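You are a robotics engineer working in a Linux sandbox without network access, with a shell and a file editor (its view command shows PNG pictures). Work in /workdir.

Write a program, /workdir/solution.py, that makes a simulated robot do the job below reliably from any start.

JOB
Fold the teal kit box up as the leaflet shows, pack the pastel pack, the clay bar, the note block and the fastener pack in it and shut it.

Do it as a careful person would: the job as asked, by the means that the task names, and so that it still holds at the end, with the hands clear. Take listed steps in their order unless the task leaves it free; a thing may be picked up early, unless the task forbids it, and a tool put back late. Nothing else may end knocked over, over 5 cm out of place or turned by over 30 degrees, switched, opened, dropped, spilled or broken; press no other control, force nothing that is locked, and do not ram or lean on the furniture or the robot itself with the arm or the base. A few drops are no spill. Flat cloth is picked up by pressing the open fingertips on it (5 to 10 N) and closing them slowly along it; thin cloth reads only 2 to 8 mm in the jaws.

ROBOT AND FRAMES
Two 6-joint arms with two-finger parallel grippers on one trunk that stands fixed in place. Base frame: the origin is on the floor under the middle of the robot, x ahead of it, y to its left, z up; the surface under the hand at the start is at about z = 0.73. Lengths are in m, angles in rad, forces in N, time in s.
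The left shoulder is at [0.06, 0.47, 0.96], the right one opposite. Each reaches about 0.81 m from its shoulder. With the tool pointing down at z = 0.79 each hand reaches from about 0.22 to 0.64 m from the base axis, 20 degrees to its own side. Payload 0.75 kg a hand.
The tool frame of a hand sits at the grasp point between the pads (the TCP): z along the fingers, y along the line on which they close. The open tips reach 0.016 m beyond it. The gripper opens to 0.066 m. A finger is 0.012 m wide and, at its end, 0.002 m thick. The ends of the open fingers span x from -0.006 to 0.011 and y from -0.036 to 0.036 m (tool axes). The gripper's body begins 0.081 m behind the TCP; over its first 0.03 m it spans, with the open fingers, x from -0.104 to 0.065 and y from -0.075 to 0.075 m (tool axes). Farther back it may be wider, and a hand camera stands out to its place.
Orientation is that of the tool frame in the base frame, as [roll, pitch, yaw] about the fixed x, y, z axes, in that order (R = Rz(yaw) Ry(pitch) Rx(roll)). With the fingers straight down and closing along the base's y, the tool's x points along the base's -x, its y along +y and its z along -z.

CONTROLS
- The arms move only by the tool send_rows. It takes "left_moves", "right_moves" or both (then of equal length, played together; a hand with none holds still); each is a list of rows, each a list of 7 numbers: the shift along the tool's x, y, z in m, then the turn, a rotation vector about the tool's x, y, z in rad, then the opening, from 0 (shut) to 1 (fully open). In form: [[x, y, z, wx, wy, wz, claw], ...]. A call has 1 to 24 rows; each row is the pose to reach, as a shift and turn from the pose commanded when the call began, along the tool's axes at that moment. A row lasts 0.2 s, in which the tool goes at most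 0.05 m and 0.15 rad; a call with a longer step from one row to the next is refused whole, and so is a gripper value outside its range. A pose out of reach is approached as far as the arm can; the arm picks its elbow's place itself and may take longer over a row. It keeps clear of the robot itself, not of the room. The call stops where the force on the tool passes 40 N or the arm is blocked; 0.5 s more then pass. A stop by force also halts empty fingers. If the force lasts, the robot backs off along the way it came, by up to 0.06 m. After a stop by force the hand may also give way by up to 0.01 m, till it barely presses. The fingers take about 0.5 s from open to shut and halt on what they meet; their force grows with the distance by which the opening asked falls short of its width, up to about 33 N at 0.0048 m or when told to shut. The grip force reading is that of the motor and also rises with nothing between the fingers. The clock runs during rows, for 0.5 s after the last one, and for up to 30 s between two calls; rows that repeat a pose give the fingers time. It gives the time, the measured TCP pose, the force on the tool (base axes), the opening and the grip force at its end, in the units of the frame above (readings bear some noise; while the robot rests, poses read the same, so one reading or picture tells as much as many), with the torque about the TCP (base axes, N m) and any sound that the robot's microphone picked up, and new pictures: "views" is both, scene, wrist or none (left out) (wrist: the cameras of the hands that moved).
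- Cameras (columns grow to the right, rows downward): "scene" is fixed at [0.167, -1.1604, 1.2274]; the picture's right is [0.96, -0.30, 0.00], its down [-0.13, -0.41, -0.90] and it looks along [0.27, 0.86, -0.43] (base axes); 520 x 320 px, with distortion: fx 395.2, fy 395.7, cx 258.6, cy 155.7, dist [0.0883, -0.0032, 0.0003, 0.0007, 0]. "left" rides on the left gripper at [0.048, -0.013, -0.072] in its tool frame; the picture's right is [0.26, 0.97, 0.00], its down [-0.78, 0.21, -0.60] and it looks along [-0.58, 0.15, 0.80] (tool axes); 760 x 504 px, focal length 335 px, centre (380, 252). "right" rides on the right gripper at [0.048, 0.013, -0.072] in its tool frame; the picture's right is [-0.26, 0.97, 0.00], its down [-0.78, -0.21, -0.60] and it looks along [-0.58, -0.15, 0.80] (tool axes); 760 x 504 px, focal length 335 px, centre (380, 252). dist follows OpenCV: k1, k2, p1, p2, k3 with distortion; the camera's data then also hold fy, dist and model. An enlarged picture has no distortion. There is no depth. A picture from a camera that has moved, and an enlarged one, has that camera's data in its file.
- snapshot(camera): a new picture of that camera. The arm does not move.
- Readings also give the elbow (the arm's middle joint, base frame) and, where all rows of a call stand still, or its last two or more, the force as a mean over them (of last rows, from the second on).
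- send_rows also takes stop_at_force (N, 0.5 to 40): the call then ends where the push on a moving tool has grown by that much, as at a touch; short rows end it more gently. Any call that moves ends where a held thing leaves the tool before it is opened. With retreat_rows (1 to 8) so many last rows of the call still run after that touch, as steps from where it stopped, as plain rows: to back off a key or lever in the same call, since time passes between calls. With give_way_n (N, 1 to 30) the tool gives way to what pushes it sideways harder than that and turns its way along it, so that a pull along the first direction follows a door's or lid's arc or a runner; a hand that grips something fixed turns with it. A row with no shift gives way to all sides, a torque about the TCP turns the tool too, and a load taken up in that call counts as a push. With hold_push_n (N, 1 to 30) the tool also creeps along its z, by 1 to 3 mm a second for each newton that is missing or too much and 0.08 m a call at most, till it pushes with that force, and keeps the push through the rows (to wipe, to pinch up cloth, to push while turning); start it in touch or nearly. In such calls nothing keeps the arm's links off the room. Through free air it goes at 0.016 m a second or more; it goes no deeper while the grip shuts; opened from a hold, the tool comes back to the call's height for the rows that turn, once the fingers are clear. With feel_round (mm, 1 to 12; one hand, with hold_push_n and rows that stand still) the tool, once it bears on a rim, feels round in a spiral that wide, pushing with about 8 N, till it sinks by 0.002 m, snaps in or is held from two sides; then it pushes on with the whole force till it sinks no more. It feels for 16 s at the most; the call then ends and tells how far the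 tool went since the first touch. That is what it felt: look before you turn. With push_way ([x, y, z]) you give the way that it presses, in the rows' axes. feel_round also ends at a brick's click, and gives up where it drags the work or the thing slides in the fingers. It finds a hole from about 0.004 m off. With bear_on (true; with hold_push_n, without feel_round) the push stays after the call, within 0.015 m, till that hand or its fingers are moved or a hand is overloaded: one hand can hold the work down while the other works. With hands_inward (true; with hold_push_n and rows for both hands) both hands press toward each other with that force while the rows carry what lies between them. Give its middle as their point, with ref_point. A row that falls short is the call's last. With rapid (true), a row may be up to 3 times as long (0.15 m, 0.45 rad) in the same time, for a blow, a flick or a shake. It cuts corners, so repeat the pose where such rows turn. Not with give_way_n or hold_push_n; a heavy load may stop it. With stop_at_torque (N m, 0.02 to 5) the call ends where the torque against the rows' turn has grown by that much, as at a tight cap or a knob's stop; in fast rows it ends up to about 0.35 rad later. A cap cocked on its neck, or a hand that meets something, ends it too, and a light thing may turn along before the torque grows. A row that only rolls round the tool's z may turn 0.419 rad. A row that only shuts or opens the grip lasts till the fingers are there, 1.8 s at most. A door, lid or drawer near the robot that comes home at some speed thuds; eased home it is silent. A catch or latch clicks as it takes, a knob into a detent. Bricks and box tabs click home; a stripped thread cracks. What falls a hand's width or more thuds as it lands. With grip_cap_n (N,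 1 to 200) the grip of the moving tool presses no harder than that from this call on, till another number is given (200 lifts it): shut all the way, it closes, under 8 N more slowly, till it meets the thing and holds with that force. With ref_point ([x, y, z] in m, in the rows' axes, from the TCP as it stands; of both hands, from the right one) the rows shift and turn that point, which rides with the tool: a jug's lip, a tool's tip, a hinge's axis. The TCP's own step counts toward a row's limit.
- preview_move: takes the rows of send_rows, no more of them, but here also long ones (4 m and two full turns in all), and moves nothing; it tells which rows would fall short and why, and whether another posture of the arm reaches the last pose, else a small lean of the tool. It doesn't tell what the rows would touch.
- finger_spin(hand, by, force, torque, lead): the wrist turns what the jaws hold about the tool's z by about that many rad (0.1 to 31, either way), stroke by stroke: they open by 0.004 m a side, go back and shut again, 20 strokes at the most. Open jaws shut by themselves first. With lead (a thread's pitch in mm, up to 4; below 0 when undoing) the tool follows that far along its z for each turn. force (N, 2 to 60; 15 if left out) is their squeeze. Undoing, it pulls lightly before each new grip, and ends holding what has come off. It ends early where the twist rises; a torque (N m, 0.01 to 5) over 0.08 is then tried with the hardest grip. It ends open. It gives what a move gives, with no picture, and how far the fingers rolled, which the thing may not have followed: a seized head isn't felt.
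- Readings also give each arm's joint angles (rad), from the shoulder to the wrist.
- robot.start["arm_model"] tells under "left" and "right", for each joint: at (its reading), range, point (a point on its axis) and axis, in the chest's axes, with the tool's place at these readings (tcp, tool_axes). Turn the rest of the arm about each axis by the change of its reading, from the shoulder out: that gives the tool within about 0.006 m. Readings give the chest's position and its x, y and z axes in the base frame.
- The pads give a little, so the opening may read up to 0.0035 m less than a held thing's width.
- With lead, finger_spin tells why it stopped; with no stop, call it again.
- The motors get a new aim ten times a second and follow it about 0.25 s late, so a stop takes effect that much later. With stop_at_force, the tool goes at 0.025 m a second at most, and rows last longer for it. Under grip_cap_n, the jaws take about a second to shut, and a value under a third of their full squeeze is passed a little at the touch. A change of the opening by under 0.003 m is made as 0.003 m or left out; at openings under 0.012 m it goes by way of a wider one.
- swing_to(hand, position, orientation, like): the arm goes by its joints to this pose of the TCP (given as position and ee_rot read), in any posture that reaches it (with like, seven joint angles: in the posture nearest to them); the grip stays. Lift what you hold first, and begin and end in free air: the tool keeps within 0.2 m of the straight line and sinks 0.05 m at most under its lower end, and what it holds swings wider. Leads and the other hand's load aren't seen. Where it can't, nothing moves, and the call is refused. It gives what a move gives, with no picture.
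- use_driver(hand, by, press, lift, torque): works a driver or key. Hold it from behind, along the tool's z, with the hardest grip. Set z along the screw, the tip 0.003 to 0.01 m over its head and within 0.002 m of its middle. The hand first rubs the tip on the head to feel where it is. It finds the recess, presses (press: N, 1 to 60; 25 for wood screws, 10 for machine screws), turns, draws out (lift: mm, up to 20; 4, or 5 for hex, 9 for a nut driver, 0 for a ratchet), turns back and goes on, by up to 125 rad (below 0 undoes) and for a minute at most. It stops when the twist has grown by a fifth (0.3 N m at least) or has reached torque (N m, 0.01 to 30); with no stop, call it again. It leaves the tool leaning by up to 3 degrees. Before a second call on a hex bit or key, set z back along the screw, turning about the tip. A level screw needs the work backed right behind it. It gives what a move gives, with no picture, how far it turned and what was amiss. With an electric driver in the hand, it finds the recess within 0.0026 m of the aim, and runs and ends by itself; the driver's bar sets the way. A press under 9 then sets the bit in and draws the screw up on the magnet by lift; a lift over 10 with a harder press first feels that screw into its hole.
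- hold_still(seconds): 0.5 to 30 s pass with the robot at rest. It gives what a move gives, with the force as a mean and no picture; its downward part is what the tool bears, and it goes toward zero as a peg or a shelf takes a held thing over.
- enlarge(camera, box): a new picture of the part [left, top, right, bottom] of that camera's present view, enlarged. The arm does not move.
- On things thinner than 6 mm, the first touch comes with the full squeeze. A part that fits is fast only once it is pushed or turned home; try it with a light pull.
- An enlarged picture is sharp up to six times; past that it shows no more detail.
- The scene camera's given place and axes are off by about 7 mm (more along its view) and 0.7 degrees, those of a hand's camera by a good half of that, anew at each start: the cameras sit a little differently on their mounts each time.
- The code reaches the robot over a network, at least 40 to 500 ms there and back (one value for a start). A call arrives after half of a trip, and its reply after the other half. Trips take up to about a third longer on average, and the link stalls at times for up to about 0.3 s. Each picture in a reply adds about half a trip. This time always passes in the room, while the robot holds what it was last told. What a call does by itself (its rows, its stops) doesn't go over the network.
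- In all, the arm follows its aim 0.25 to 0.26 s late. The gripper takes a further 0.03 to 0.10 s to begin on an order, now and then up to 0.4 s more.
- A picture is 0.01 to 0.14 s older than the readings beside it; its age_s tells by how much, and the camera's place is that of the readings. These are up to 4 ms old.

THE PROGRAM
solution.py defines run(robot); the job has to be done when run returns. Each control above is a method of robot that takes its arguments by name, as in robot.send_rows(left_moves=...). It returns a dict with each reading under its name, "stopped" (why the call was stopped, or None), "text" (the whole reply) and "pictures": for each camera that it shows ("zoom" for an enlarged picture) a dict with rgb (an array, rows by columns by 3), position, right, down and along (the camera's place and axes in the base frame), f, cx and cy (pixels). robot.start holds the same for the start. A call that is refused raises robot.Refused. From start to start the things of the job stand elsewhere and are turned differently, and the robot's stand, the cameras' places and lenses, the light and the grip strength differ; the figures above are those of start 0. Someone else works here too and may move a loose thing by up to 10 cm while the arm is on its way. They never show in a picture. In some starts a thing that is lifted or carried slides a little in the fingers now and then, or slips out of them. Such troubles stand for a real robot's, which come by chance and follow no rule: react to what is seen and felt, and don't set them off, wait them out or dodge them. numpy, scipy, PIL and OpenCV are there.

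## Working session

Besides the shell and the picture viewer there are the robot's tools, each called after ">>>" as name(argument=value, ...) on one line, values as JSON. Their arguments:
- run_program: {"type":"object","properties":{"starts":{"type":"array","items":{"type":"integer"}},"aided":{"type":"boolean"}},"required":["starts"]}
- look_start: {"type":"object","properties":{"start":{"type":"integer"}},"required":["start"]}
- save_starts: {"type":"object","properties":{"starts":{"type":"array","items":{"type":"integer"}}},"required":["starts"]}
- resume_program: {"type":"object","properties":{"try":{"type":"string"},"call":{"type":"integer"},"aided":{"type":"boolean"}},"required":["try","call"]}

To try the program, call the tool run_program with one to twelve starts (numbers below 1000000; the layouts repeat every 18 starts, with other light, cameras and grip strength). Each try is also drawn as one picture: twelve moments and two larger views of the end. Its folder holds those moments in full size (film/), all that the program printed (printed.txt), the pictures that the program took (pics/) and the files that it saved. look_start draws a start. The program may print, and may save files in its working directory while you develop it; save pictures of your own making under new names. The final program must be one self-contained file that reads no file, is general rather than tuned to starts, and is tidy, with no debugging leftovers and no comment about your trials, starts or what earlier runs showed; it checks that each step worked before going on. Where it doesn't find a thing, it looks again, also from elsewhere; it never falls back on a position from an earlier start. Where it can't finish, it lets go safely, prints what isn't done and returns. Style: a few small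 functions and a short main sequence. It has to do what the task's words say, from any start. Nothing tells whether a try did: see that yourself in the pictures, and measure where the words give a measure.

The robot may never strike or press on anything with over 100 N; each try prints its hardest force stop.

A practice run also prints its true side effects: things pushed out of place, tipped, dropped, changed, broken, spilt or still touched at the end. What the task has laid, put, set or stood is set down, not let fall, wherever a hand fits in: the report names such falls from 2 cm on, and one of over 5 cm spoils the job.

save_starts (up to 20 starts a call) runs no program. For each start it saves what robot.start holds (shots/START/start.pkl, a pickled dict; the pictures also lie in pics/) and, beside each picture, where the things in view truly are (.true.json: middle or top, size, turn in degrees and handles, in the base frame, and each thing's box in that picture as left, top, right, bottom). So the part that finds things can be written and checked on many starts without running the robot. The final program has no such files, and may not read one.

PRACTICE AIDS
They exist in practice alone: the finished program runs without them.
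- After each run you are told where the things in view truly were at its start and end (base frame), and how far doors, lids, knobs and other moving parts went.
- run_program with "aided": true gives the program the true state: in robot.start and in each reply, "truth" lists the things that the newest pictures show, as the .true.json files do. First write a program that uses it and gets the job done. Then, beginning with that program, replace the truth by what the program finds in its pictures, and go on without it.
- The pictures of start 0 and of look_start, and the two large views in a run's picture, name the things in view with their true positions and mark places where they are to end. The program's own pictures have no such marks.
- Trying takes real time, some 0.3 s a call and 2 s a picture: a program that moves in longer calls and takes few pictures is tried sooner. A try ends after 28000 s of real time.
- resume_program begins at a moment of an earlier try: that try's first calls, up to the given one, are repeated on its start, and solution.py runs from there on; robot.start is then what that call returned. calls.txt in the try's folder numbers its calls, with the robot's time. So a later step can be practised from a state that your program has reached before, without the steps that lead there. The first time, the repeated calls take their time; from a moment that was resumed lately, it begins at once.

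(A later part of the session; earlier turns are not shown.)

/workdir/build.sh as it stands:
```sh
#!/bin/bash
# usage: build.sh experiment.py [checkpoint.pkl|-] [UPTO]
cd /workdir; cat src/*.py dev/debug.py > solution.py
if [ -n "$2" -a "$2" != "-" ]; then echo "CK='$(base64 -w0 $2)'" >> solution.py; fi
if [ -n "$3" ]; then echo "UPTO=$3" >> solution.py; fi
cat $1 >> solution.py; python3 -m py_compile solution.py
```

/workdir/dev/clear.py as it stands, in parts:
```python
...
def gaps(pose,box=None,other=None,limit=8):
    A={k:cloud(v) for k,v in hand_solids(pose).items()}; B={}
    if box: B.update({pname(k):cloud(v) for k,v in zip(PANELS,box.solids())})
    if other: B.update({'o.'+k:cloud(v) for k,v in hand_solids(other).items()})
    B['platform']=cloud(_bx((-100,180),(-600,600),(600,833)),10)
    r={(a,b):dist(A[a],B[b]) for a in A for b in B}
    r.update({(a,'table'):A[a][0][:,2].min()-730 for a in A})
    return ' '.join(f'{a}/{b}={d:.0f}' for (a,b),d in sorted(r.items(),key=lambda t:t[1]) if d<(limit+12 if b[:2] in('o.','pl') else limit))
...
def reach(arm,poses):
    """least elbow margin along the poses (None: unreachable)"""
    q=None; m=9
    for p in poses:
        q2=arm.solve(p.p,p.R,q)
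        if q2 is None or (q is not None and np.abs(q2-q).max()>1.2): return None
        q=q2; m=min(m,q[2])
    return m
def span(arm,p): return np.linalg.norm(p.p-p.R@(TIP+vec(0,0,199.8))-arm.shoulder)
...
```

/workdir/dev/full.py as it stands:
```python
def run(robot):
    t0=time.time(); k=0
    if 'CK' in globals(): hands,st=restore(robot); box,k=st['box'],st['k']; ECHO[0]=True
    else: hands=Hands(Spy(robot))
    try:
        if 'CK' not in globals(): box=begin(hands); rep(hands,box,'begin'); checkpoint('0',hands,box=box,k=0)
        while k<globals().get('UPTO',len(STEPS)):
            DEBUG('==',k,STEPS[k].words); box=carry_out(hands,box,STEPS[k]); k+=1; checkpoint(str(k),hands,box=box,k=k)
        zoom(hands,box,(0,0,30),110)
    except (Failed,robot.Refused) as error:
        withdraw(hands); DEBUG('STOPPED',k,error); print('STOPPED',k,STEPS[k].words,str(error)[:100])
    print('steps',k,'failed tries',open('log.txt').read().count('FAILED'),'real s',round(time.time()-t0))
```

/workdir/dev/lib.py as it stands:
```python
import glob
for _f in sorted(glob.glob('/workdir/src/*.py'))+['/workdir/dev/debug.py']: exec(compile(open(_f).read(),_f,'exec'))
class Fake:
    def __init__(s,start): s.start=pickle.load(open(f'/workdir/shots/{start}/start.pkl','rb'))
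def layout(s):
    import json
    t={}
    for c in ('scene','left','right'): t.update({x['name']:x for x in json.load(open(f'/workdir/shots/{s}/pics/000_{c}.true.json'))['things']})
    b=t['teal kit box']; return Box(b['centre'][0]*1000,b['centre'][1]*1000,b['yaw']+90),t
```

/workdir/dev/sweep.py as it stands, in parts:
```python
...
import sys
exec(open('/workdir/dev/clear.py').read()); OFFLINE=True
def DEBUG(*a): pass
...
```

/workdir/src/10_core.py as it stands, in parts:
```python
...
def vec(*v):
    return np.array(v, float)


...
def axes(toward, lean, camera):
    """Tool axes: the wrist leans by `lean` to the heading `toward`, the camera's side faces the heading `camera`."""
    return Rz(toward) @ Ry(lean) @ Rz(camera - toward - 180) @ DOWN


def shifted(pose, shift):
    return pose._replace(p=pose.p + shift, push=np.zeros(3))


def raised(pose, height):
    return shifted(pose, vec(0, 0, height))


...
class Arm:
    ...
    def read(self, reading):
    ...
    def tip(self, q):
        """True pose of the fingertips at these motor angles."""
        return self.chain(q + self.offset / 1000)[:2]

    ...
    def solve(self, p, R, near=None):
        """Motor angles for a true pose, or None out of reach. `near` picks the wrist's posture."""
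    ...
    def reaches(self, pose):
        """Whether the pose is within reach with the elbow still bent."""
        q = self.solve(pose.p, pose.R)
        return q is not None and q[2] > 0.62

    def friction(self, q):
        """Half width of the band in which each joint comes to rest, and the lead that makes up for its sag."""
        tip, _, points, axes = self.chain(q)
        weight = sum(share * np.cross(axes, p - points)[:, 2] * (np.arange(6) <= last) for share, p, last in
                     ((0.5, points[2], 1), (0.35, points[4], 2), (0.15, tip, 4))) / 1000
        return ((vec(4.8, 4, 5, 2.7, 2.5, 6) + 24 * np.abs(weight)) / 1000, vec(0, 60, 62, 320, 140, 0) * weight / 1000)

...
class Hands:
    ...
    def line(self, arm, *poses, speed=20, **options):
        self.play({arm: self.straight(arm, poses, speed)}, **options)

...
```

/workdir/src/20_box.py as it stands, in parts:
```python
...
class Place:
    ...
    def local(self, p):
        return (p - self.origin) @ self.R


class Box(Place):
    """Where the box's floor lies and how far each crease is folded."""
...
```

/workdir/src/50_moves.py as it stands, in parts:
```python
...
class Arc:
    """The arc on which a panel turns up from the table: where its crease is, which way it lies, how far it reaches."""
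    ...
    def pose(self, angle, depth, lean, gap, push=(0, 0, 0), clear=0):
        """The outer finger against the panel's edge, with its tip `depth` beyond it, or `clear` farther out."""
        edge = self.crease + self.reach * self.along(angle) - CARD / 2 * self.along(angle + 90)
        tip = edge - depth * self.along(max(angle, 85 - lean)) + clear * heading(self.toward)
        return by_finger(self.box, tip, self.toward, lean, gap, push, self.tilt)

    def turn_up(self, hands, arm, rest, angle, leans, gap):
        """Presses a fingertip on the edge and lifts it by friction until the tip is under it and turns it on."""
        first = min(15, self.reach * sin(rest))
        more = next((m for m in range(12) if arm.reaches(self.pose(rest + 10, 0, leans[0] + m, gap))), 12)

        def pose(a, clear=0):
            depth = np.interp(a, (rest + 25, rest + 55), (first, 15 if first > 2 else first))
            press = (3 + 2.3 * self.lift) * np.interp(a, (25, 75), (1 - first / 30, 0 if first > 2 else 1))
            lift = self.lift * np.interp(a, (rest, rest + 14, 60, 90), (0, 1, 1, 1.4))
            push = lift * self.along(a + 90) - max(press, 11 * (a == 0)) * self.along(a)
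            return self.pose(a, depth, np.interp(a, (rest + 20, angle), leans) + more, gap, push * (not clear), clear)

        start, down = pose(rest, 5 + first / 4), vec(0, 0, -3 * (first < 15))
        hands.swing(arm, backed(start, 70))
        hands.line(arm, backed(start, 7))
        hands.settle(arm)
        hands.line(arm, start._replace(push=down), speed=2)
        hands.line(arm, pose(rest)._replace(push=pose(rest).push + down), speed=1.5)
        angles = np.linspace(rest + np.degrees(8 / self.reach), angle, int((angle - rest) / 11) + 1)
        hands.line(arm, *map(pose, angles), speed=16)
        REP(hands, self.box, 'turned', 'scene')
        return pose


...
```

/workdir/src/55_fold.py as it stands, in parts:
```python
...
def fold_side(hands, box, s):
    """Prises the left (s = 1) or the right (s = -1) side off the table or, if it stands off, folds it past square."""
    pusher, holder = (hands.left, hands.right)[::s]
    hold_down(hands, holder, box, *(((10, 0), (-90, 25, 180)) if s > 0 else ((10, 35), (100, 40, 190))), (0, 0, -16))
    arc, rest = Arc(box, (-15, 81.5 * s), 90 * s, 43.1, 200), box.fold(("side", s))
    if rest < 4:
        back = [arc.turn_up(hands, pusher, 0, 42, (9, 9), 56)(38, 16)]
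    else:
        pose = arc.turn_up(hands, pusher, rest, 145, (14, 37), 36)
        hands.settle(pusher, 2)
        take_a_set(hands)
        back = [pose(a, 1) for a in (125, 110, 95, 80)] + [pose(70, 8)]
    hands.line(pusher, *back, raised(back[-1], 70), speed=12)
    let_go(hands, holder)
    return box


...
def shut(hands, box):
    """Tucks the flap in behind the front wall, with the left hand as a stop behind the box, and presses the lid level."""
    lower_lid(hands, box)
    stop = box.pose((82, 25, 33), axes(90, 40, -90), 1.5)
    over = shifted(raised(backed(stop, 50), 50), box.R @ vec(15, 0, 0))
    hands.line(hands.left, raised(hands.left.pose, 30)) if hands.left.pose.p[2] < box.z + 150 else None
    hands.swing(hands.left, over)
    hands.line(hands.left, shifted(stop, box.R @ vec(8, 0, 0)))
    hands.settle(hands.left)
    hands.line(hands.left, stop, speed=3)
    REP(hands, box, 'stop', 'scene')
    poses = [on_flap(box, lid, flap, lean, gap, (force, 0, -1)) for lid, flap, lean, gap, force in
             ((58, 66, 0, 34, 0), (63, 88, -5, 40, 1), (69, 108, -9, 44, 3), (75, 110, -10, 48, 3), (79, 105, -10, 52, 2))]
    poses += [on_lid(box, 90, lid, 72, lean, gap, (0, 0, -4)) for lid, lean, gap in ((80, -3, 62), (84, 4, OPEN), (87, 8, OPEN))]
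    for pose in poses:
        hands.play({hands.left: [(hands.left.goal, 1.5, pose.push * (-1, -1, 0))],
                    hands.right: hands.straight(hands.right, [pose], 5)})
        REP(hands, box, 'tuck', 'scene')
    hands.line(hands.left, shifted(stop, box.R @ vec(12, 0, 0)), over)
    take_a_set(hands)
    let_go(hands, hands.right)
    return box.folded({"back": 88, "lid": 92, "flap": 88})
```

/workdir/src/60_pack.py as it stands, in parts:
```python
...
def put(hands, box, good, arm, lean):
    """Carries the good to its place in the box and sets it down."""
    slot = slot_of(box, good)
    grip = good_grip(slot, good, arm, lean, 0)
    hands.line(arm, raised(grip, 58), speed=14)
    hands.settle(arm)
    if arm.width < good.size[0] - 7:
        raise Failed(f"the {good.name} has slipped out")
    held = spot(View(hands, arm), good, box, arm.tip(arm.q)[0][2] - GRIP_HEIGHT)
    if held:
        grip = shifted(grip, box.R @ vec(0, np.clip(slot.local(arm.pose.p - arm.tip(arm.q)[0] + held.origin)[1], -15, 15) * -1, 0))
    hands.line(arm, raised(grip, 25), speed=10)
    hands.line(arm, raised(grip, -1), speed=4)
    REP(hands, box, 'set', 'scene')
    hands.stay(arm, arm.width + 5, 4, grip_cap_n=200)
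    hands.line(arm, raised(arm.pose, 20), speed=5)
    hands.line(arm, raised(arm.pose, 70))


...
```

```bash
cd /workdir && cat src/30_vision.py src/40_survey.py src/45_track.py src/47_goods.py
```

```text
# ---------------------------------------------------------------- pictures

Camera = namedtuple("Camera", "t R f centre")
MOUNTS = {s: (vec(48.3, -12.8 * s, -72.4), Rotation.from_matrix(
    [[0.256 * s, -0.7756, -0.577], [0.9667, 0.2055 * s, 0.1526 * s], [0, -0.5969, 0.8023]]).as_matrix()) for s in (1, -1)}


def project(cam, points):
    q = (points - cam.t) @ cam.R
    return q[..., :2] / np.maximum(q[..., 2:], 1e-3) * cam.f + cam.centre


def onto_level(cam, pixels, z):
    rays = np.c_[(pixels - cam.centre) / cam.f, np.ones(len(pixels))] @ cam.R.T
    return cam.t + rays * ((z - cam.t[2]) / np.minimum(rays[:, 2:], -1e-3))


def sample(image, pixels, how=cv2.INTER_LINEAR):
    q = (pixels - 0.5).astype(np.float32).reshape(len(pixels), -1, 2)
    return cv2.remap(image, q[..., 0], q[..., 1], how)


def draw(cam, shape, solids):
    """The mask that these convex solids cover."""
    mask = np.zeros(shape[:2], np.uint8)
    for corners in solids:
        depth = (corners - cam.t) @ cam.R[:, 2] - 10
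        near, far = depth < 0, depth >= 0
        if far.any():
            f = (depth[far, None] / (depth[far, None] - depth[None, near]))[..., None]
            cut = corners[far, None] * (1 - f) + corners[None, near] * f
            pixels = project(cam, np.vstack([corners[far], cut.reshape(-1, 3)]))
            cv2.fillConvexPoly(mask, cv2.convexHull(np.round((pixels - 0.5) * 8).astype(np.int32)), 1, shift=3)
    return mask


def tealness(rgb):
    cold = (rgb[..., 1] + rgb[..., 2]) / 2
    return (cold - rgb[..., 0]) / (cold + rgb[..., 0] + 8)


class View:
    """One picture of a hand's camera, with the arm's readings at that moment."""

    def __init__(self, hands, arm):
        picture = hands.robot.snapshot(camera=arm.name)["pictures"][arm.name]
        self.arm, self.q, self.width = arm, arm.q, arm.width
        self.rgb = cv2.GaussianBlur(picture["rgb"].astype(np.float32), (0, 0), 0.8)
        self.f, self.centre = picture["f"], vec(picture["cx"], picture["cy"])

    def mounted(self, mount):
        """The camera in the frame of the TCP."""
        t, R = MOUNTS[self.arm.side]
        return Camera(t + mount[:3], rotv(mount[3:] / 1000) @ R, self.f, self.centre)

    def camera(self, offset=None, mount=None):
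        cam = self.mounted(self.arm.mount if mount is None else mount)
        p, R = self.arm.chain(self.q + (self.arm.offset if offset is None else offset) / 1000)[:2]
        return cam._replace(t=p + R @ (cam.t - TIP), R=R @ cam.R)


def nudged(cam, x):
    return cam._replace(t=cam.t + x[:3], R=rotv(x[3:6] / 1000) @ cam.R)


def steepest(level, allowed, reach):
    """For profiles sampled every half pixel from -reach-5 to reach+5: where the best allowed rise is, or nan."""
    i = np.arange(10, level.shape[1] - 10)
    at = i / 2 - reach - 5
    before, rise, after = (level[:, i + d + 1] - level[:, i + d - 1] for d in (-1, 0, 1))
    score = np.where(allowed(i) & (rise >= before) & (rise >= after), rise / (level[:, i + 6] + 1), 0)
    best = (np.arange(len(level)), (score * np.exp(-0.5 * (at / reach) ** 2)).argmax(1))
    fine = 0.25 * (before - after)[best] / np.minimum((before - 2 * rise + after)[best], -1e-6)
    return np.where(score[best] > 0.05, at[best[1]] + fine, np.nan)


def profiles(image, pixels, normals, reach):
    return sample(image, pixels[:, None] + normals[:, None] * np.arange(-reach - 5, reach + 5.1, 0.5)[:, None])


def across(cam, points, directions):
    """Pixels of the points, and unit normals there to lines in these directions."""
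    pixels = project(cam, points)
    d = project(cam, points + 0.1 * directions) - pixels
    return pixels, d[:, ::-1] * (1, -1) / (np.linalg.norm(d, axis=1)[:, None] + 1e-9)


def finger_edges(width):
    """Points, directions and sides of the fingers' outline as the hand's camera sees it, in the frame of the TCP."""
    rows = []
    for s in (1, -1):
        y = width / 2 + 0.14
        rows += [(8.27 + 0.206 * d, s * (y + 2.3 + 0.425 * d), 15.6 - d, 0.206, 0.425 * s, -1, s) for d in np.linspace(2, 26, 14)]
        rows += [(x, s * y, 15.6, 1, 0, 0, s) for x in np.linspace(0, 6.8, 8)]
        rows += [(-1.5 - 0.347 * d, s * (y + 0.094 * d), 15.6 - d, -0.347, 0.094 * s, -1, s) for d in np.linspace(2, 50, 18)]
    rows = np.array(rows)
    return rows[:, :3], rows[:, 3:6], rows[:, 6]


def match_fingers(views, mount, reach):
    """Finds the open fingers' outline in the mean of the views; gives the residuals as a function of the mount."""
    view, bright = views[0], np.mean([v.rgb.max(2) for v in views], 0)
    points, directions, side = finger_edges(view.width)
    cam = view.mounted(mount)
    pixels, normals = across(cam, points, directions)
    inside = project(cam, np.c_[side * 0 + 4, side * (view.width / 2 + 2), side * 0])
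    normals *= np.sign(np.sum((pixels - inside) * normals, 1))[:, None]
    level = profiles(bright, pixels, normals, reach)
    shift = steepest(level, lambda i: level[:, i + 5] > 1.5 * level[:, i - 5] + 8, reach)
    ok = np.isfinite(shift)
    target = np.sum(pixels * normals, 1)[ok] + shift[ok]
    return lambda m: np.sum(project(view.mounted(m), points[ok]) * normals[ok], 1) - target


def outline(cam, shape, box):
    """The box's outer edge in a picture: panel numbers, points on the blank and outward normals in the picture."""
    panel, flat = RIM[:, 0].astype(int), np.c_[RIM[:, 1:3], np.zeros(len(RIM))]
    middle = box.place(panel, flat)
    pixels, normals = across(cam, middle, box.place(panel, flat + np.c_[RIM[:, 3:], flat[:, 2]]) - middle)
    upper = np.sign(np.sum((project(cam, box.place(panel, flat + (0, 0, 1))) - pixels) * normals, 1))
    mask, found = draw(cam, shape, box.solids()), []
    for s in (1, -1):
        points = np.c_[flat[:, :2], s * upper * CARD / 2]
        pixels = project(cam, box.place(panel, points))
        covered = sample(mask, pixels[:, None] + s * normals[:, None] * vec(-2, 2, 4, 6)[:, None], cv2.INTER_NEAREST)
        ok = ((covered == (1, 0, 0, 0)).all(1) & ((middle - cam.t) @ cam.R[:, 2] > 25)
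              & (pixels > 8).all(1) & (pixels < vec(shape[1], shape[0]) - 8).all(1))
        found.append((panel[ok], points[ok], s * normals[ok]))
    return [np.concatenate(part) for part in zip(*found)]


def match_box(view, cam, box, reach):
    """Finds the edge between teal card and lighter ground; gives the residuals as a function of camera and box."""
    panel, points, normals = outline(cam, view.rgb.shape, box)
    if not len(panel):
        return lambda c, b: np.zeros(0)
    pixels = project(cam, box.place(panel, points))
    colours = profiles(view.rgb, pixels, normals, reach)
    red, teal = colours[..., 0], tealness(colours)
    shift = steepest(red, lambda i: ((np.maximum(teal[:, i - 6], teal[:, i - 10]) > 0.17) & (teal[:, i + 6] < 0.12)
                                     & (red[:, i + 4] > 1.6 * red[:, i - 4]) & (red[:, i + 6] > 45)), reach)
    ok = np.isfinite(shift)
    target = np.sum(pixels * normals, 1)[ok] + shift[ok]
    return lambda c, b: np.sum(project(c, b.place(panel[ok], points[ok])) * normals[ok], 1) - target


def register(view, box):
    """Matches one view of the flat blank, with the camera's pose free; None if it does not fit."""
    start, x, box = view.camera(), np.zeros(6), search([view], box, {})
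    for reach in (40, 30, 20, 12, 6, 3):
        match = match_box(view, nudged(start, x), box, reach)
        x, _, r = gauss_newton(lambda y: match(nudged(start, y), box), x, vec(12, 12, 8, 50, 50, 50), 0, reach / 4, 4)
    return match if (np.abs(r) < 1).sum() > max(50, 0.6 * len(r)) else None


def calibrate(hands, views, box):
    """Fits joint offsets, camera mounts and the blank's place to the views; gives the blank."""
    arms = (hands.left, hands.right)
    fingers = {}
    for arm in arms:
        own = [v for v in views if v.arm is arm]
        for reach in (25, 14, 8, 4, 3):
            fingers[arm] = match_fingers(own, arm.mount, reach)
            arm.mount = gauss_newton(fingers[arm], arm.mount, vec(3, 3, 3, 5, 5, 5), 0, reach / 4)[0]
    matches = [(v, m) for v in views if (m := register(v, box))]
    if min(sum(v.arm is arm for v, _ in matches) for arm in arms) < 3:
        raise Failed("the blank is not seen well enough")

    def residual(x):
        part = {arm: x[4 + 12 * i:16 + 12 * i] for i, arm in enumerate(arms)}
        return np.concatenate([m(v.camera(*np.split(part[v.arm], 2)), Box(*x[:4])) for v, m in matches]
                              + [3 * fingers[arm](part[arm][6:]) for arm in arms])

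    mean = np.r_[box.x, box.y, box.yaw, box.z, np.zeros(24)]
    sigma = np.r_[20, 20, 5, 3, np.tile([15, 10, 10, 40, 40, 40, 3, 3, 3, 5, 5, 5], 2)]
    x = mean + np.r_[np.zeros(10), hands.left.mount, np.zeros(6), hands.right.mount]
    for scale in (20, 4, 1.5):
        x, _, r = gauss_newton(residual, x, sigma, mean, scale, 2)
    if np.mean(np.abs(r) < 2) < 0.7:
        raise Failed("the views of the blank do not agree")
    hands.left.offset, hands.left.mount, hands.right.offset, hands.right.mount = np.split(x[4:], 4)
    DEBUG("calibrated", len(matches), len(views), np.median(np.abs(r)), x.round(1))
    return Box(*x[:4])


# ---------------------------------------------------------------- finding the blank

def looking_at(point, R, distance):
    """The pose with these axes from which the camera sees the point past the open fingers."""
    return Pose(point - R @ (unit((-0.3, 0, 0.95)) * distance + vec(48, 0, -72) - TIP), R, OPEN)


def park(hands, arm):
    """Takes a hand out of the other's way; the left one then overlooks the goods."""
    pose = Pose(vec(340, 310, 1030), axes(0, 0, 90), OPEN) if arm.side > 0 else Pose(vec(290, -370, 1040), DOWN, OPEN)
    if np.linalg.norm(arm.pose.p - pose.p) > 1:
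        hands.swing(arm, pose)


def view_at(hands, arm, pose):
    hands.swing(arm, pose)
    hands.stay(arm)
    return View(hands, arm)


def find_blank(hands):
    """Where the flat blank roughly lies."""
    guesses = [Box(x, y, yaw) for x in range(230, 500, 50) for y in range(-320, 30, 50) for yaw in (-30, 0, 30)]
    for x, y in ((390, -150), (390, -40), (360, -270), (480, -150)):
        view = view_at(hands, hands.right, looking_at(vec(x, y, TABLE), DOWN, 410))
        maps = card_maps([view])
        box = search([view], max(guesses, key=partial(overlap, maps)), {})
        if overlap(maps, box) > 0.5 * overlap([(cam, card * 0 + 1) for cam, card in maps], box) > 200:
            return box
    raise Failed("the blank is not found")


def table_colour(views):
    """The colour cast of a camera, taken from the grey table."""
    grid = np.mgrid[200:600:8, -250:300:8, TABLE:TABLE + 1].reshape(3, -1).T
    colours = np.vstack([sample(v.rgb, project(v.camera(), grid))[:, 0] for v in views])
    colours = colours[(colours.min(1) > 45) & (tealness(colours) < 0.12)]
    return np.median(colours / colours.mean(1, keepdims=True), 0)


def survey(hands):
    """Finds the blank, takes views of it from many postures of both arms, and calibrates on them."""
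    looks = {hands.right: ((0, 15, 180, 290), (-90, 20, 120, 250), (-90, 25, -110, 230), (180, 10, -150, 200),
                           (90, 15, 170, 220), (-150, 30, 150, 230), (0, 25, -140, 260)),
             hands.left: ((90, 25, 180, 290), (60, 35, 110, 250), (110, 35, -150, 230), (130, 35, 150, 210),
                          (90, 45, 90, 230), (45, 35, 170, 250), (100, 30, 60, 280))}
    park(hands, hands.left)
    box, views = find_blank(hands), []
    middle = vec(np.clip(box.x + 30, 350, 380), np.clip(box.y, -200, -100), TABLE)
    for arm in looks:
        own = []
        for toward, lean, camera, distance in looks[arm]:
            poses = (looking_at(middle + (0, d * arm.side, 0), axes(toward, lean, camera), distance) for d in range(0, 200, 20))
            own += [view_at(hands, arm, pose) for pose in list(filter(arm.reaches, poses))[:1]]
        arm.white = table_colour(own)
        views += own
        park(hands, arm)
    return calibrate(hands, views, box)


# ---------------------------------------------------------------- following the box

def card_and_ground(rgb):
    """Masks of teal card and of light ground; what is dark is neither."""
    card = (tealness(rgb) > 0.2) & (np.abs(rgb[..., 1] - rgb[..., 2]) < 0.25 * rgb.max(2))
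    return card, ~card & (rgb.max(2) > 70)


def card_maps(views):
    """For each view, at a quarter of its size: the camera, and a map that is +1 on card and -1 on ground."""
    maps = []
    for view in views:
        cam = view.camera()
        card, ground = card_and_ground(cv2.resize(view.rgb, None, fx=0.25, fy=0.25, interpolation=cv2.INTER_AREA))
        maps.append((cam._replace(f=cam.f / 4, centre=cam.centre / 4), card.astype(float) - ground))
    return maps


def overlap(maps, box):
    solids = box.solids()
    return sum(np.sum(draw(cam, card.shape, solids) * card) for cam, card in maps)


def search(views, box, loose):
    """Coarse place of the box and angles of the loose creases (name: range), by the area that it covers."""
    maps = card_maps(views)
    for step in (32, 16, 8, 4, 2):
        while True:
            moved = [box.moved(box.x + x, box.y + y, box.yaw + turned / 2)
                     for x, y, turned in step * np.vstack([np.zeros(3), np.eye(3), -np.eye(3)])]
            best = int(np.argmax([overlap(maps, b) for b in moved]))
            box = moved[best]
            if best == 0:
                break
        for name, (low, high) in loose.items() if step in (8, 2) else ():
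            now = box.fold(name)
            box = max((box.folded({name: a}) for a in [now, *np.arange(low, high + 1, 6)]),
                      key=lambda b: overlap(maps, b) - 0.15 * abs(b.fold(name) - now))
    return box


def fit(views, box, loose):
    """Fits the box's place and its creases to the views' edges; gives the box and how many edge points agree."""
    box = search(views, box, loose)
    names = [name for name in PANELS if name in loose or box.fold(name)]
    cams = [v.camera() for v in views]

    def unpack(x):
        return (Box(x[0], x[1], x[2], box.z, dict(zip(names, x[3:]))),
                [nudged(cam, y) for cam, y in zip(cams, x[3 + len(names):].reshape(-1, 6))])

    x = mean = np.r_[box.x, box.y, box.yaw, [box.fold(name) for name in names], np.zeros(6 * len(views))]
    sigma = np.r_[10, 10, 5, [12 if name in loose else 3 for name in names], np.tile([0.5] * 3 + [2] * 3, len(views))]
    for reach in (12, 6, 3):
        guess, seen_from = unpack(x)
        matches = [match_box(v, cam, guess, reach) for v, cam in zip(views, seen_from)]

        def residual(y):
            b, c = unpack(y)
            return np.concatenate([match(cam, b) for match, cam in zip(matches, c)])

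        x, _, r = gauss_newton(residual, x, sigma, mean, reach / 4, 2)
    DEBUG_FIT(views, box, loose, unpack(x)[0], r)
    return unpack(x)[0], int((np.abs(r) < 1).sum())


def view_from(hands, arm, point, toward, slant=35, distance=300):
    """A view of the point from this heading, `slant` off the vertical."""
    camera = point + Rz(toward) @ Ry(slant) @ vec(0, 0, distance)
    camera[2] = max(camera[2], TABLE + 245)
    poses = [Pose(camera - R @ (MOUNTS[arm.side][0] - TIP), R, OPEN)
             for R in (axes(toward, slant - less, toward) for less in (26, 34, 42, 50))]
    return view_at(hands, arm, next(filter(arm.reaches, poses), poses[-1]))


def scene_masks(hands):
    rgb = hands.robot.snapshot(camera="scene")["pictures"]["scene"]["rgb"]
    return card_and_ground(cv2.GaussianBlur(rgb.astype(np.float32), (0, 0), 1))


def observe(hands, box, loose):
    """Looks at the box with the right hand, again from elsewhere if need be, and gives it as it stands now."""
    park(hands, hands.left)
    for headings in ((-130, 155), (170, -115), (140, -150)):
        centre = vec(60, 0, 60) if box.fold("back") + box.fold("lid") > 25 else vec(60 * ("back" in loose), 0, 0)
        found, support = fit([view_from(hands, hands.right, box.origin + box.R @ centre, h) for h in headings], box, loose)
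        if support > 60 and np.linalg.norm(found.origin - box.origin) < 40:
            hands.bare_table = cv2.erode(scene_masks(hands)[1].astype(np.uint8), np.ones((5, 5))) > 0
            return found
        box = box.moved(found.x, found.y, found.yaw)
    raise Failed("the box is not seen well enough")


def check_unmoved(hands):
    """Before the first touch after a look: has card appeared where the scene camera saw none?"""
    bare, hands.bare_table = hands.bare_table, None
    if bare is not None:
        appeared = np.sum(scene_masks(hands)[0] & bare)
        DEBUG_MOVED(appeared)
        if appeared > 25:
            raise Failed("the box has been moved")


# ---------------------------------------------------------------- seeing the goods

# Size (width, length, height), colour (hues and least saturation), place in the box and where along it it is gripped.
Good = namedtuple("Good", "name size colour slot grip")
GOODS = (Good("note block", (38, 46, 17), (305, 372, 0.17), (24, -44), 10),
         Good("pastel pack", (46, 78, 17), (42, 68, 0.45), (29, 28), -22),
         Good("fastener pack", (32, 50, 18), (205, 240, 0.28), (-20, -41), 10),
         Good("clay bar", (30, 70, 18), (95, 142, 0.3), (-20, 30), -16))
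WOOD, BOARD = (22, 42, 0.27), 9.0


def coloured(view, colour):
    low, high, saturation = colour
    hsv = cv2.cvtColor((view.rgb / view.arm.white).astype(np.float32), cv2.COLOR_RGB2HSV)
    return (((hsv[..., 0] - low) % 360 < high - low) & (hsv[..., 1] > saturation) & (hsv[..., 2] > 35)).astype(np.uint8)


def clutter(hands, box):
    """Points of the board and the goods that lie to the left of the box."""
    park(hands, hands.left)
    view = View(hands, hands.left)
    mask = np.max([coloured(view, colour) for colour in [WOOD] + [good.colour for good in GOODS]], 0)
    pixels = np.argwhere(cv2.morphologyEx(mask, cv2.MORPH_OPEN, np.ones((7, 7))))[::3, ::-1] + 0.5
    points = onto_level(view.camera(), pixels, box.z + BOARD)
    return points[(box.local(points)[:, 1] > 84) & (np.abs(points[:, 0] - 410) < 220)]


def spot(view, good, box, base=None):
    """Where the good lies in this view, or None. Unless `base` is given, what is round it tells what it lies on."""
    mask = cv2.morphologyEx(coloured(view, good.colour), cv2.MORPH_OPEN, np.ones((3, 3)))
    mask = cv2.morphologyEx(mask, cv2.MORPH_CLOSE, np.ones((9, 9)))
    for contour in sorted(cv2.findContours(mask, cv2.RETR_EXTERNAL, cv2.CHAIN_APPROX_NONE)[0], key=cv2.contourArea)[::-1][:3]:
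        hull = cv2.convexHull(contour)
        inside = cv2.fillConvexPoly(np.zeros_like(mask), hull, 1)
        ring = cv2.dilate(inside, np.ones((21, 21))) > cv2.dilate(inside, np.ones((9, 9)))
        z = base or box.z + (BOARD if coloured(view, WOOD)[ring].mean() > 0.25
                             else CARD * (card_and_ground(view.rgb)[0][ring].mean() > 0.4))
        points = onto_level(view.camera(), hull[:, 0] + 0.5, z + 0.75 * good.size[2])
        (x, y), sides, yaw = cv2.minAreaRect(points[:, :2].astype(np.float32))
        excess = np.sort(sides) - good.size[:2]
        DEBUG_SPOT(view, good, hull, x, y, yaw, z, excess)
        if (excess > -10).all() and (excess < 16).all():
            return Place(x, y, (yaw + 90 * (sides[0] > sides[1]) + 90) % 180 - 90, z)
    return None


def find_good(hands, good, box):
    """Looks for the good on the board, in the box and round about."""
    for arm, x, y in ((hands.left, 380, box.y + 240), (hands.right, box.x, box.y + 30), (hands.left, 330, 230),
                      (hands.left, 450, 150), (hands.right, box.x + 80, box.y), (hands.right, box.x, box.y - 100)):
        park(hands, hands.right if arm is hands.left else hands.left)
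        pose = looking_at(vec(x, y, box.z), axes(90 * arm.side, 16, -90 * arm.side), 340)
        place = arm.reaches(pose) and spot(view_at(hands, arm, pose), good, box)
        if place:
            return place
    raise Failed(f"the {good.name} is not found")
```

```bash
cd /workdir && cat dev/clear.py
```

```text
exec(open('/workdir/dev/lib.py').read())
from scipy.spatial import ConvexHull
import itertools
def _bx(x,y,z): return np.array(list(itertools.product(x,y,z)),float)
def hand_solids(pose):
    pr=lambda P,w: np.array([(x,y,-d) for x,d in P for y in (-w,w)],float)
    S={'rail':_bx((-20,15),(-76,76),(-113,-90)),'cam':pr(((18,100),(18,105),(52,108),(62,96),(50,86)),22),
       'mount':pr(((-42,135),(-42,150),(-80,155),(-108,140),(-103,113),(-95,112)),32),'wrist':_bx((-42,20),(-35,35),(-230,-113))}
    for s in (1,-1):
        S['f+' if s>0 else 'f-']=np.array([(x,s*(pose.gap/2+y),-d) for d,xs,ys in ((0,(-4.9,4.9),(0,2.3)),(58,(-28,22),(4.5,27)),(90,(-22,15),(4.5,30))) for x in xs for y in ys])
    return {k:v@pose.R.T+pose.p for k,v in S.items()}
def cloud(c,step=2.5):
    h=ConvexHull(c); out=[]
    for i,j in {tuple(sorted(e)) for t in h.simplices for e in itertools.combinations(t,2)}:
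        n=int(np.linalg.norm(c[i]-c[j])/step)+2; out.append(c[i]+np.linspace(0,1,n)[:,None]*(c[j]-c[i]))
    return np.vstack(out),np.unique(h.equations.round(6),axis=0)
def dist(a,b):
    return min((a[0]@b[1][:,:3].T+b[1][:,3]).max(1).min(),(b[0]@a[1][:,:3].T+a[1][:,3]).max(1).min())
def gaps(pose,box=None,other=None,limit=8):
    A={k:cloud(v) for k,v in hand_solids(pose).items()}; B={}
    if box: B.update({pname(k):cloud(v) for k,v in zip(PANELS,box.solids())})
    if other: B.update({'o.'+k:cloud(v) for k,v in hand_solids(other).items()})
    B['platform']=cloud(_bx((-100,180),(-600,600),(600,833)),10)
    r={(a,b):dist(A[a],B[b]) for a in A for b in B}
    r.update({(a,'table'):A[a][0][:,2].min()-730 for a in A})
    return ' '.join(f'{a}/{b}={d:.0f}' for (a,b),d in sorted(r.items(),key=lambda t:t[1]) if d<(limit+12 if b[:2] in('o.','pl') else limit))
def render(items,name='m.png',centre=(380,-150,790),scale=1.1):
    """items: list of (box,[poses]); three orthographic views each"""
    rows=[]
    for box,poses in items:
        sol=[(v,(150,150,0)) for v in box.solids()]+[(v,c) for p,c in zip(poses,((60,60,220),(220,90,60),(60,160,60))) for v in hand_solids(p).values()]
        ims=[]
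        for ax,up in (((0,-1,0),(1,0,0)),((1,0,0),(0,0,1)),((0,-1,0),(0,0,1))):
            im=np.full((380,500,3),255,np.uint8); M=np.array([ax,-vec(*up)]).T; dep=np.cross(ax,up)
            for v,c in sorted(sol,key=lambda s:(s[0]@dep).mean()):
                h=cv2.convexHull(np.round((v-centre)@M*scale+(250,190 if up[0] else 270)).astype(np.int32)); o=im.copy(); cv2.fillConvexPoly(o,h,c); im=cv2.addWeighted(o,.35,im,.65,0); cv2.polylines(im,[h],True,c,1,cv2.LINE_AA)
            ims.append(im)
        rows.append(np.hstack(ims))
    cv2.imwrite(name,np.vstack(rows))
_EQ={}
def local_eq(gap):
    if gap not in _EQ: _EQ[gap]={k:np.unique(ConvexHull(v).equations.round(6),axis=0) for k,v in hand_solids(Pose(np.zeros(3),np.eye(3),gap)).items()}
    return _EQ[gap]
def clearance(pose,pts):
    q=(pts-pose.p)@pose.R
    return {k:(q@e[:,:3].T+e[:,3]).max(1).min() for k,e in local_eq(pose.gap).items()}
def box_pts(boxes,skip=('floor',),step=5):
    P=np.vstack([cloud(v,step)[0] for b in boxes for k,v in zip(PANELS,b.solids()) if k not in skip]); P=P[P[:,2]>737]
    return np.unique((P/2).round(),axis=0)*2
def hand_pts(poses): return np.unique((np.vstack([cloud(v,8)[0] for p in poses for v in hand_solids(p).values()])/4).round(),axis=0)*4
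H=Hands(Fake(7)); L,Rr=H.left,H.right
def reach(arm,poses):
    """least elbow margin along the poses (None: unreachable)"""
    q=None; m=9
    for p in poses:
        q2=arm.solve(p.p,p.R,q)
        if q2 is None or (q is not None and np.abs(q2-q).max()>1.2): return None
        q=q2; m=min(m,q[2])
    return m
def span(arm,p): return np.linalg.norm(p.p-p.R@(TIP+vec(0,0,199.8))-arm.shoulder)
def arm_pts(arm,poses):
    out=[hand_pts(poses)]
    ring=np.array([(a,b,c) for a in(-1,0,1) for b in(-1,0,1) for c in(-1,0,1) if a or b or c]); ring=ring/np.linalg.norm(ring,axis=1)[:,None]*32
    for p in poses:
        q=arm.solve(p.p,p.R)
        if q is None: continue
        pts=arm.chain(q)[2]
        out.append((pts[2]+np.linspace(0,1,12)[:,None,None]*(pts[4]-pts[2])+ring).reshape(-1,3))
    return np.vstack(out)
def room(P):
    """clearance of points from table, platform, easel keep-out"""
    return dict(table=P[:,2].min()-730,plat=np.maximum(P[:,0]-180,P[:,2]-833).min(),easel=np.max([P[:,1]+265,(390+.35*(P[:,2]-730)-P[:,0])*.94,P[:,2]-1000],0).min())
from scipy.spatial import cKDTree
def fmt(d,lim=99): return ' '.join(f'{k}={v:.0f}' for k,v in sorted(d.items(),key=lambda t:t[1]) if v<lim)
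LOCKED={('side',1):89,('side',-1):89,('front ear',1):89,('front ear',-1):89,'front':89,'top':86,'inner':94}
```

```bash
cd /workdir && cat dev/lib.py && cat > dev/c11.py <<'E'
exec(open('/workdir/dev/clear.py').read())
for Y in (-125,-170,-199,-215):
  for X in (310,):
    b=Box(X+4,Y,0); arc=Arc(b,(-15,81.5),90,43.1,200)
    for lean in (30,37,42):
        o=[]
        for a in (100,120,135,145):
            p=arc.pose(a,15,np.interp(a,(40,145),(14,lean)),36); q=L.solve(p.p,p.R)
            o.append(f'{p.p.round()} {span(L,p):.0f} '+('None' if q is None else str(q.round(2)[[1,2]])))
        print(Y,X,lean,*o)
E
python3 dev/c11.py; python3 dev/sweep.py "[1]" "[0,1]"
```

```text
import glob
for _f in sorted(glob.glob('/workdir/src/*.py'))+['/workdir/dev/debug.py']: exec(compile(open(_f).read(),_f,'exec'))
class Fake:
    def __init__(s,start): s.start=pickle.load(open(f'/workdir/shots/{start}/start.pkl','rb'))
def layout(s):
    import json
    t={}
    for c in ('scene','left','right'): t.update({x['name']:x for x in json.load(open(f'/workdir/shots/{s}/pics/000_{c}.true.json'))['things']})
    b=t['teal kit box']; return Box(b['centre'][0]*1000,b['centre'][1]*1000,b['yaw']+90),t
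-125 310 30 [299. -63. 767.] 510 [0.8 1.3] [299. -72. 765.] 509 [0.8 1.4] [299. -78. 761.] 507 [0.8 1.4] [299. -81. 758.] 506 [0.8 1.4]
-125 310 37 [299. -63. 768.] 498 [0.8 1.4] [299. -72. 766.] 493 [0.8 1.4] [299. -77. 763.] 489 [0.8 1.5] [299. -80. 760.] 486 [0.8 1.5]
-125 310 42 [299. -62. 768.] 489 [0.8 1.5] [299. -71. 767.] 482 [0.8 1.5] [299. -76. 764.] 477 [0.8 1.5] [299. -79. 761.] 473 [0.8 1.6]
-170 310 30 [ 299. -108.  767.] 550 [0.9 1.1] [ 299. -117.  765.] 549 [0.9 1.1] [ 299. -123.  761.] 547 [0.9 1.1] [ 299. -126.  758.] 546 [1.  1.1]
-170 310 37 [ 299. -108.  768.] 537 [0.9 1.2] [ 299. -117.  766.] 532 [0.9 1.2] [ 299. -122.  763.] 528 [0.9 1.2] [ 299. -125.  760.] 525 [0.9 1.2]
-170 310 42 [ 299. -107.  768.] 529 [0.9 1.2] [ 299. -116.  767.] 521 [0.9 1.3] [ 299. -121.  764.] 516 [0.9 1.3] [ 299. -124.  761.] 512 [0.9 1.3]
-199 310 30 [ 299. -137.  767.] 576 [1.1 0.8] [ 299. -146.  765.] 575 [1.1 0.8] [ 299. -152.  761.] 573 [1.1 0.9] [ 299. -155.  758.] 572 [1.1 0.9]
-199 310 37 [ 299. -137.  768.] 563 [1.  0.9] [ 299. -146.  766.] 558 [1. 1.] [ 299. -151.  763.] 554 [1. 1.] [ 299. -154.  760.] 551 [1.  1.1]
-199 310 42 [ 299. -136.  768.] 555 [1. 1.] [ 299. -145.  767.] 547 [1.  1.1] [ 299. -150.  764.] 542 [1.  1.1] [ 299. -153.  761.] 538 [1.  1.1]
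-215 310 30 [ 299. -153.  767.] 591 [1.1 0.7] [ 299. -162.  765.] 589 [1.1 0.7] [ 299. -168.  761.] 588 [1.1 0.7] [ 299. -171.  758.] 586 [1.1 0.7]
-215 310 37 [ 299. -153.  768.] 578 [1.1 0.8] [ 299. -162.  766.] 573 [1.1 0.9] [ 299. -167.  763.] 569 [1.1 0.9] [ 299. -170.  760.] 566 [1.1 0.9]
-215 310 42 [ 299. -152.  768.] 569 [1.  0.9] [ 299. -161.  767.] 562 [1. 1.] [ 299. -166.  764.] 556 [1. 1.] [ 299. -169.  761.] 552 [1.  1.1]
--- layout 1 edge -56 easel -402
0 fold up the right side :  at 314,-199
1 fold up the left side : hands=-14@[299,-102,734] f-/table=3 FAIL the left hand cannot reach [ 299. -113.  764.]
```

```bash
cd /workdir && cat > dev/c11.py <<'E'
exec(open('/workdir/dev/clear.py').read())
b=Box(314,-130,0,folds={('side',-1):88}); arc=Arc(b,(-15,81.5),90,43.1,200)
P=[arc.pose(a,15,np.interp(a,(40,145),(14,37)),36) for a in (20,60,100,145)]+[arc.pose(a,0,9,56) for a in (0,42)]
for pt,ln in (((10,0),(-90,25,180)),((10,0),(-90,32,180)),((10,0),(-90,25,90)),((10,0),(-90,32,90)),((10,5),(-90,32,110)),((20,0),(-60,32,120)),((25,5),(-50,32,130)),((25,10),(-30,32,150))):
    h=b.pose((*pt,4),axes(*ln),1.5)
    print(pt,ln,reach(Rr,[h]),Rr.solve(h.p,h.R).round(2),gaps(h,b,None,16),'|',[gaps(h,None,p,18).split(' ')[0:2] for p in P])
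E
python3 dev/c11.py
```

```text
(10, 0) (-90, 25, 180) 2.039635827685847 [ 0.8  0.6  2.   0.9  0.4 -0.1] f-/floor=-0 f+/floor=1 f-/table=3 f+/table=4 rail/RS=13 | [['f-/table=3', 'f+/table=4'], ['f-/table=3', 'f+/table=4'], ['f-/table=3', 'f+/table=4'], ['f-/table=3', 'f+/table=4'], ['f-/table=3', 'f+/table=4'], ['rail/o.rail=2', 'f-/table=3']]
(10, 0) (-90, 32, 180) 2.0969755440508795 [ 0.7  0.6  2.1  1.4  0.4 -0.5] f-/floor=-1 f+/floor=1 f-/table=2 f+/table=4 rail/RS=8 f-/RS=13 | [['f-/table=2', 'f+/table=4'], ['f-/table=2', 'f+/table=4'], ['f-/table=2', 'f+/table=4'], ['f-/table=2', 'f+/table=4'], ['f-/table=2', 'f+/table=4'], ['f-/table=2', 'f+/table=4']]
(10, 0) (-90, 25, 90) 2.0580113811017364 [0.8 0.5 2.1 1.  0.4 1.4] f+/floor=-1 f-/floor=-1 f+/table=2 f-/table=2 | [['f+/table=2', 'f-/table=2'], ['f+/table=2', 'f-/table=2'], ['f+/table=2', 'f-/table=2'], ['f+/table=2', 'f-/table=2'], ['f+/table=2', 'f-/table=2'], ['f+/table=2', 'f-/table=2']]
(10, 0) (-90, 32, 90) 2.113956821378356 [0.7 0.6 2.1 1.4 0.4 1. ] f+/floor=-1 f-/floor=-1 f+/table=1 f-/table=1 | [['f+/table=1', 'f-/table=1'], ['f+/table=1', 'f-/table=1'], ['f+/table=1', 'f-/table=1'], ['f+/table=1', 'f-/table=1'], ['f+/table=1', 'f-/table=1'], ['f+/table=1', 'f-/table=1']]
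(10, 5) (-90, 32, 110) 2.0969927119735217 [0.7 0.6 2.1 1.4 0.4 0.7] f-/floor=-1 f+/floor=-1 f-/table=1 f+/table=2 rail/RS=8 rail/RFE=11 f-/RS=15 | [['f-/table=1', 'f+/table=2'], ['f-/table=1', 'f+/table=2'], ['f-/table=1', 'f+/table=2'], ['f-/table=1', 'f+/table=2'], ['f-/table=1', 'f+/table=2'], ['f-/table=1', 'f+/table=2']]
(20, 0) (-60, 32, 120) 1.8449003901537866 [0.6 0.7 1.8 0.9 0.8 1. ] f+/floor=-1 f-/floor=-1 f+/table=1 f-/table=1 f-/RS=13 | [['f+/table=1', 'f-/table=1'], ['f+/table=1', 'f-/table=1'], ['f+/table=1', 'f-/table=1'], ['f+/table=1', 'f-/table=1'], ['f+/table=1', 'f-/table=1'], ['f+/table=1', 'f-/table=1']]
(25, 5) (-50, 32, 130) 1.7185568467538306 [0.6 0.7 1.7 0.7 0.9 1. ] f+/floor=-1 f-/floor=-1 f+/table=1 f-/table=1 f+/back=15 | [['f+/table=1', 'f-/table=1'], ['f+/table=1', 'f-/table=1'], ['f+/table=1', 'f-/table=1'], ['f+/table=1', 'f-/table=1'], ['f+/table=1', 'f-/table=1'], ['f+/table=1', 'f-/table=1']]
(25, 10) (-30, 32, 150) 1.5031191728215902 [0.7 0.8 1.5 0.6 1.1 0.8] f+/floor=-1 f-/floor=-1 f+/table=1 f-/table=1 f+/back=14 | [['f+/table=1', 'f-/table=1'], ['f+/table=1', 'f-/table=1'], ['f+/table=1', 'f-/table=1'], ['f+/table=1', 'f-/table=1'], ['f+/table=1', 'f-/table=1'], ['f+/table=1', 'f-/table=1']]
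```

```bash
cd /workdir && python3 - <<'E'
import re
def sub(f,a,b,n=1):
    s=open(f).read(); assert s.count(a)>=1,(f,a); open(f,'w').write(s.replace(a,b) if n==0 else s.replace(a,b,n))
sub('src/10_core.py','''    def friction(self, q):''','''    def first_reached(self, poses):
        """The first of the poses that is within reach, else the last."""
        return next(filter(self.reaches, poses), poses[-1])

    def friction(self, q):''')
sub('src/45_track.py','next(filter(arm.reaches, poses), poses[-1])','arm.first_reached(poses)')
sub('src/50_moves.py','next(filter(arm.reaches, poses), poses[-1])','arm.first_reached(poses)')
sub('src/50_moves.py','''        more = next((m for m in range(12) if arm.reaches(self.pose(rest + 10, 0, leans[0] + m, gap))), 12)
''','')
sub('src/50_moves.py','''            return self.pose(a, depth, np.interp(a, (rest + 20, angle), leans) + more, gap, push * (not clear), clear)
''','''            lean = np.interp(a, (rest + 20, angle), leans)
            return arm.first_reached([self.pose(a, depth, lean + more, gap, push * (not clear), clear) for more in range(20)])
''')
sub('src/55_fold.py','((10, 0), (-90, 25, 180))','((10, 0), (-65, 25, 115))')
sub('src/55_fold.py','''    hands.line(hands.left, raised(hands.left.pose, 30)) if hands.left.pose.p[2] < box.z + 150 else None
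''','''    hands.line(hands.left, raised(hands.left.pose, 30))
''')
sub('src/60_pack.py','''        grip = shifted(grip, box.R @ vec(0, np.clip(slot.local(arm.pose.p - arm.tip(arm.q)[0] + held.origin)[1], -15, 15) * -1, 0))
''','''        off = slot.local(held.origin + arm.pose.p - arm.tip(arm.q)[0])[1]
        grip = shifted(grip, box.R @ vec(0, -np.clip(off, -15, 15), 0))
''')
E
python3 dev/sweep.py "[1,7]" ; ./build.sh dev/full.py
```

```text
--- layout 1 edge -56 easel -402
0 fold up the right side :  at 314,-199
1 fold up the left side : hands=-3@[299,-103,742] f+/table=2
2 turn in the left front ear :  at 379,-149
4 crease the front wall : hands=-6@[297,-164,740] rail/o.mount=12
5 lock the front wall : r.plat=-6@[239,-191,777] hands=-7@[416,-129,758] f-/table=6 jump right [ 325. -189.  752.] singular right
6 turn in the left back ear :  at 333,-166
10 fold the right wing :  at 333,-148
13 pack the note block :  right 12
14 pack the pastel pack :  left 30
15 pack the fastener pack :  right 12
16 pack the clay bar :  left 18
--- layout 7 edge 45 easel -298
0 fold up the right side :  at 314,-127
1 fold up the left side : hands=-3@[299,-31,742] f+/table=2
2 turn in the left front ear :  at 379,-104
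4 crease the front wall : r.easel=-4@[433,-215,888] hands=-6@[297,-119,740] rail/o.mount=12
5 lock the front wall : r.plat=-6@[239,-146,777] hands=-11@[416,-85,758] f-/table=6 singular right
6 turn in the left back ear :  at 333,-102
11 fold the left wing : hands=-2@[287,52,917] rail/o.rail=15
13 pack the note block :  left 26
14 pack the pastel pack :  left 16
15 pack the fastener pack :  left 18
16 pack the clay bar :  left 16
```

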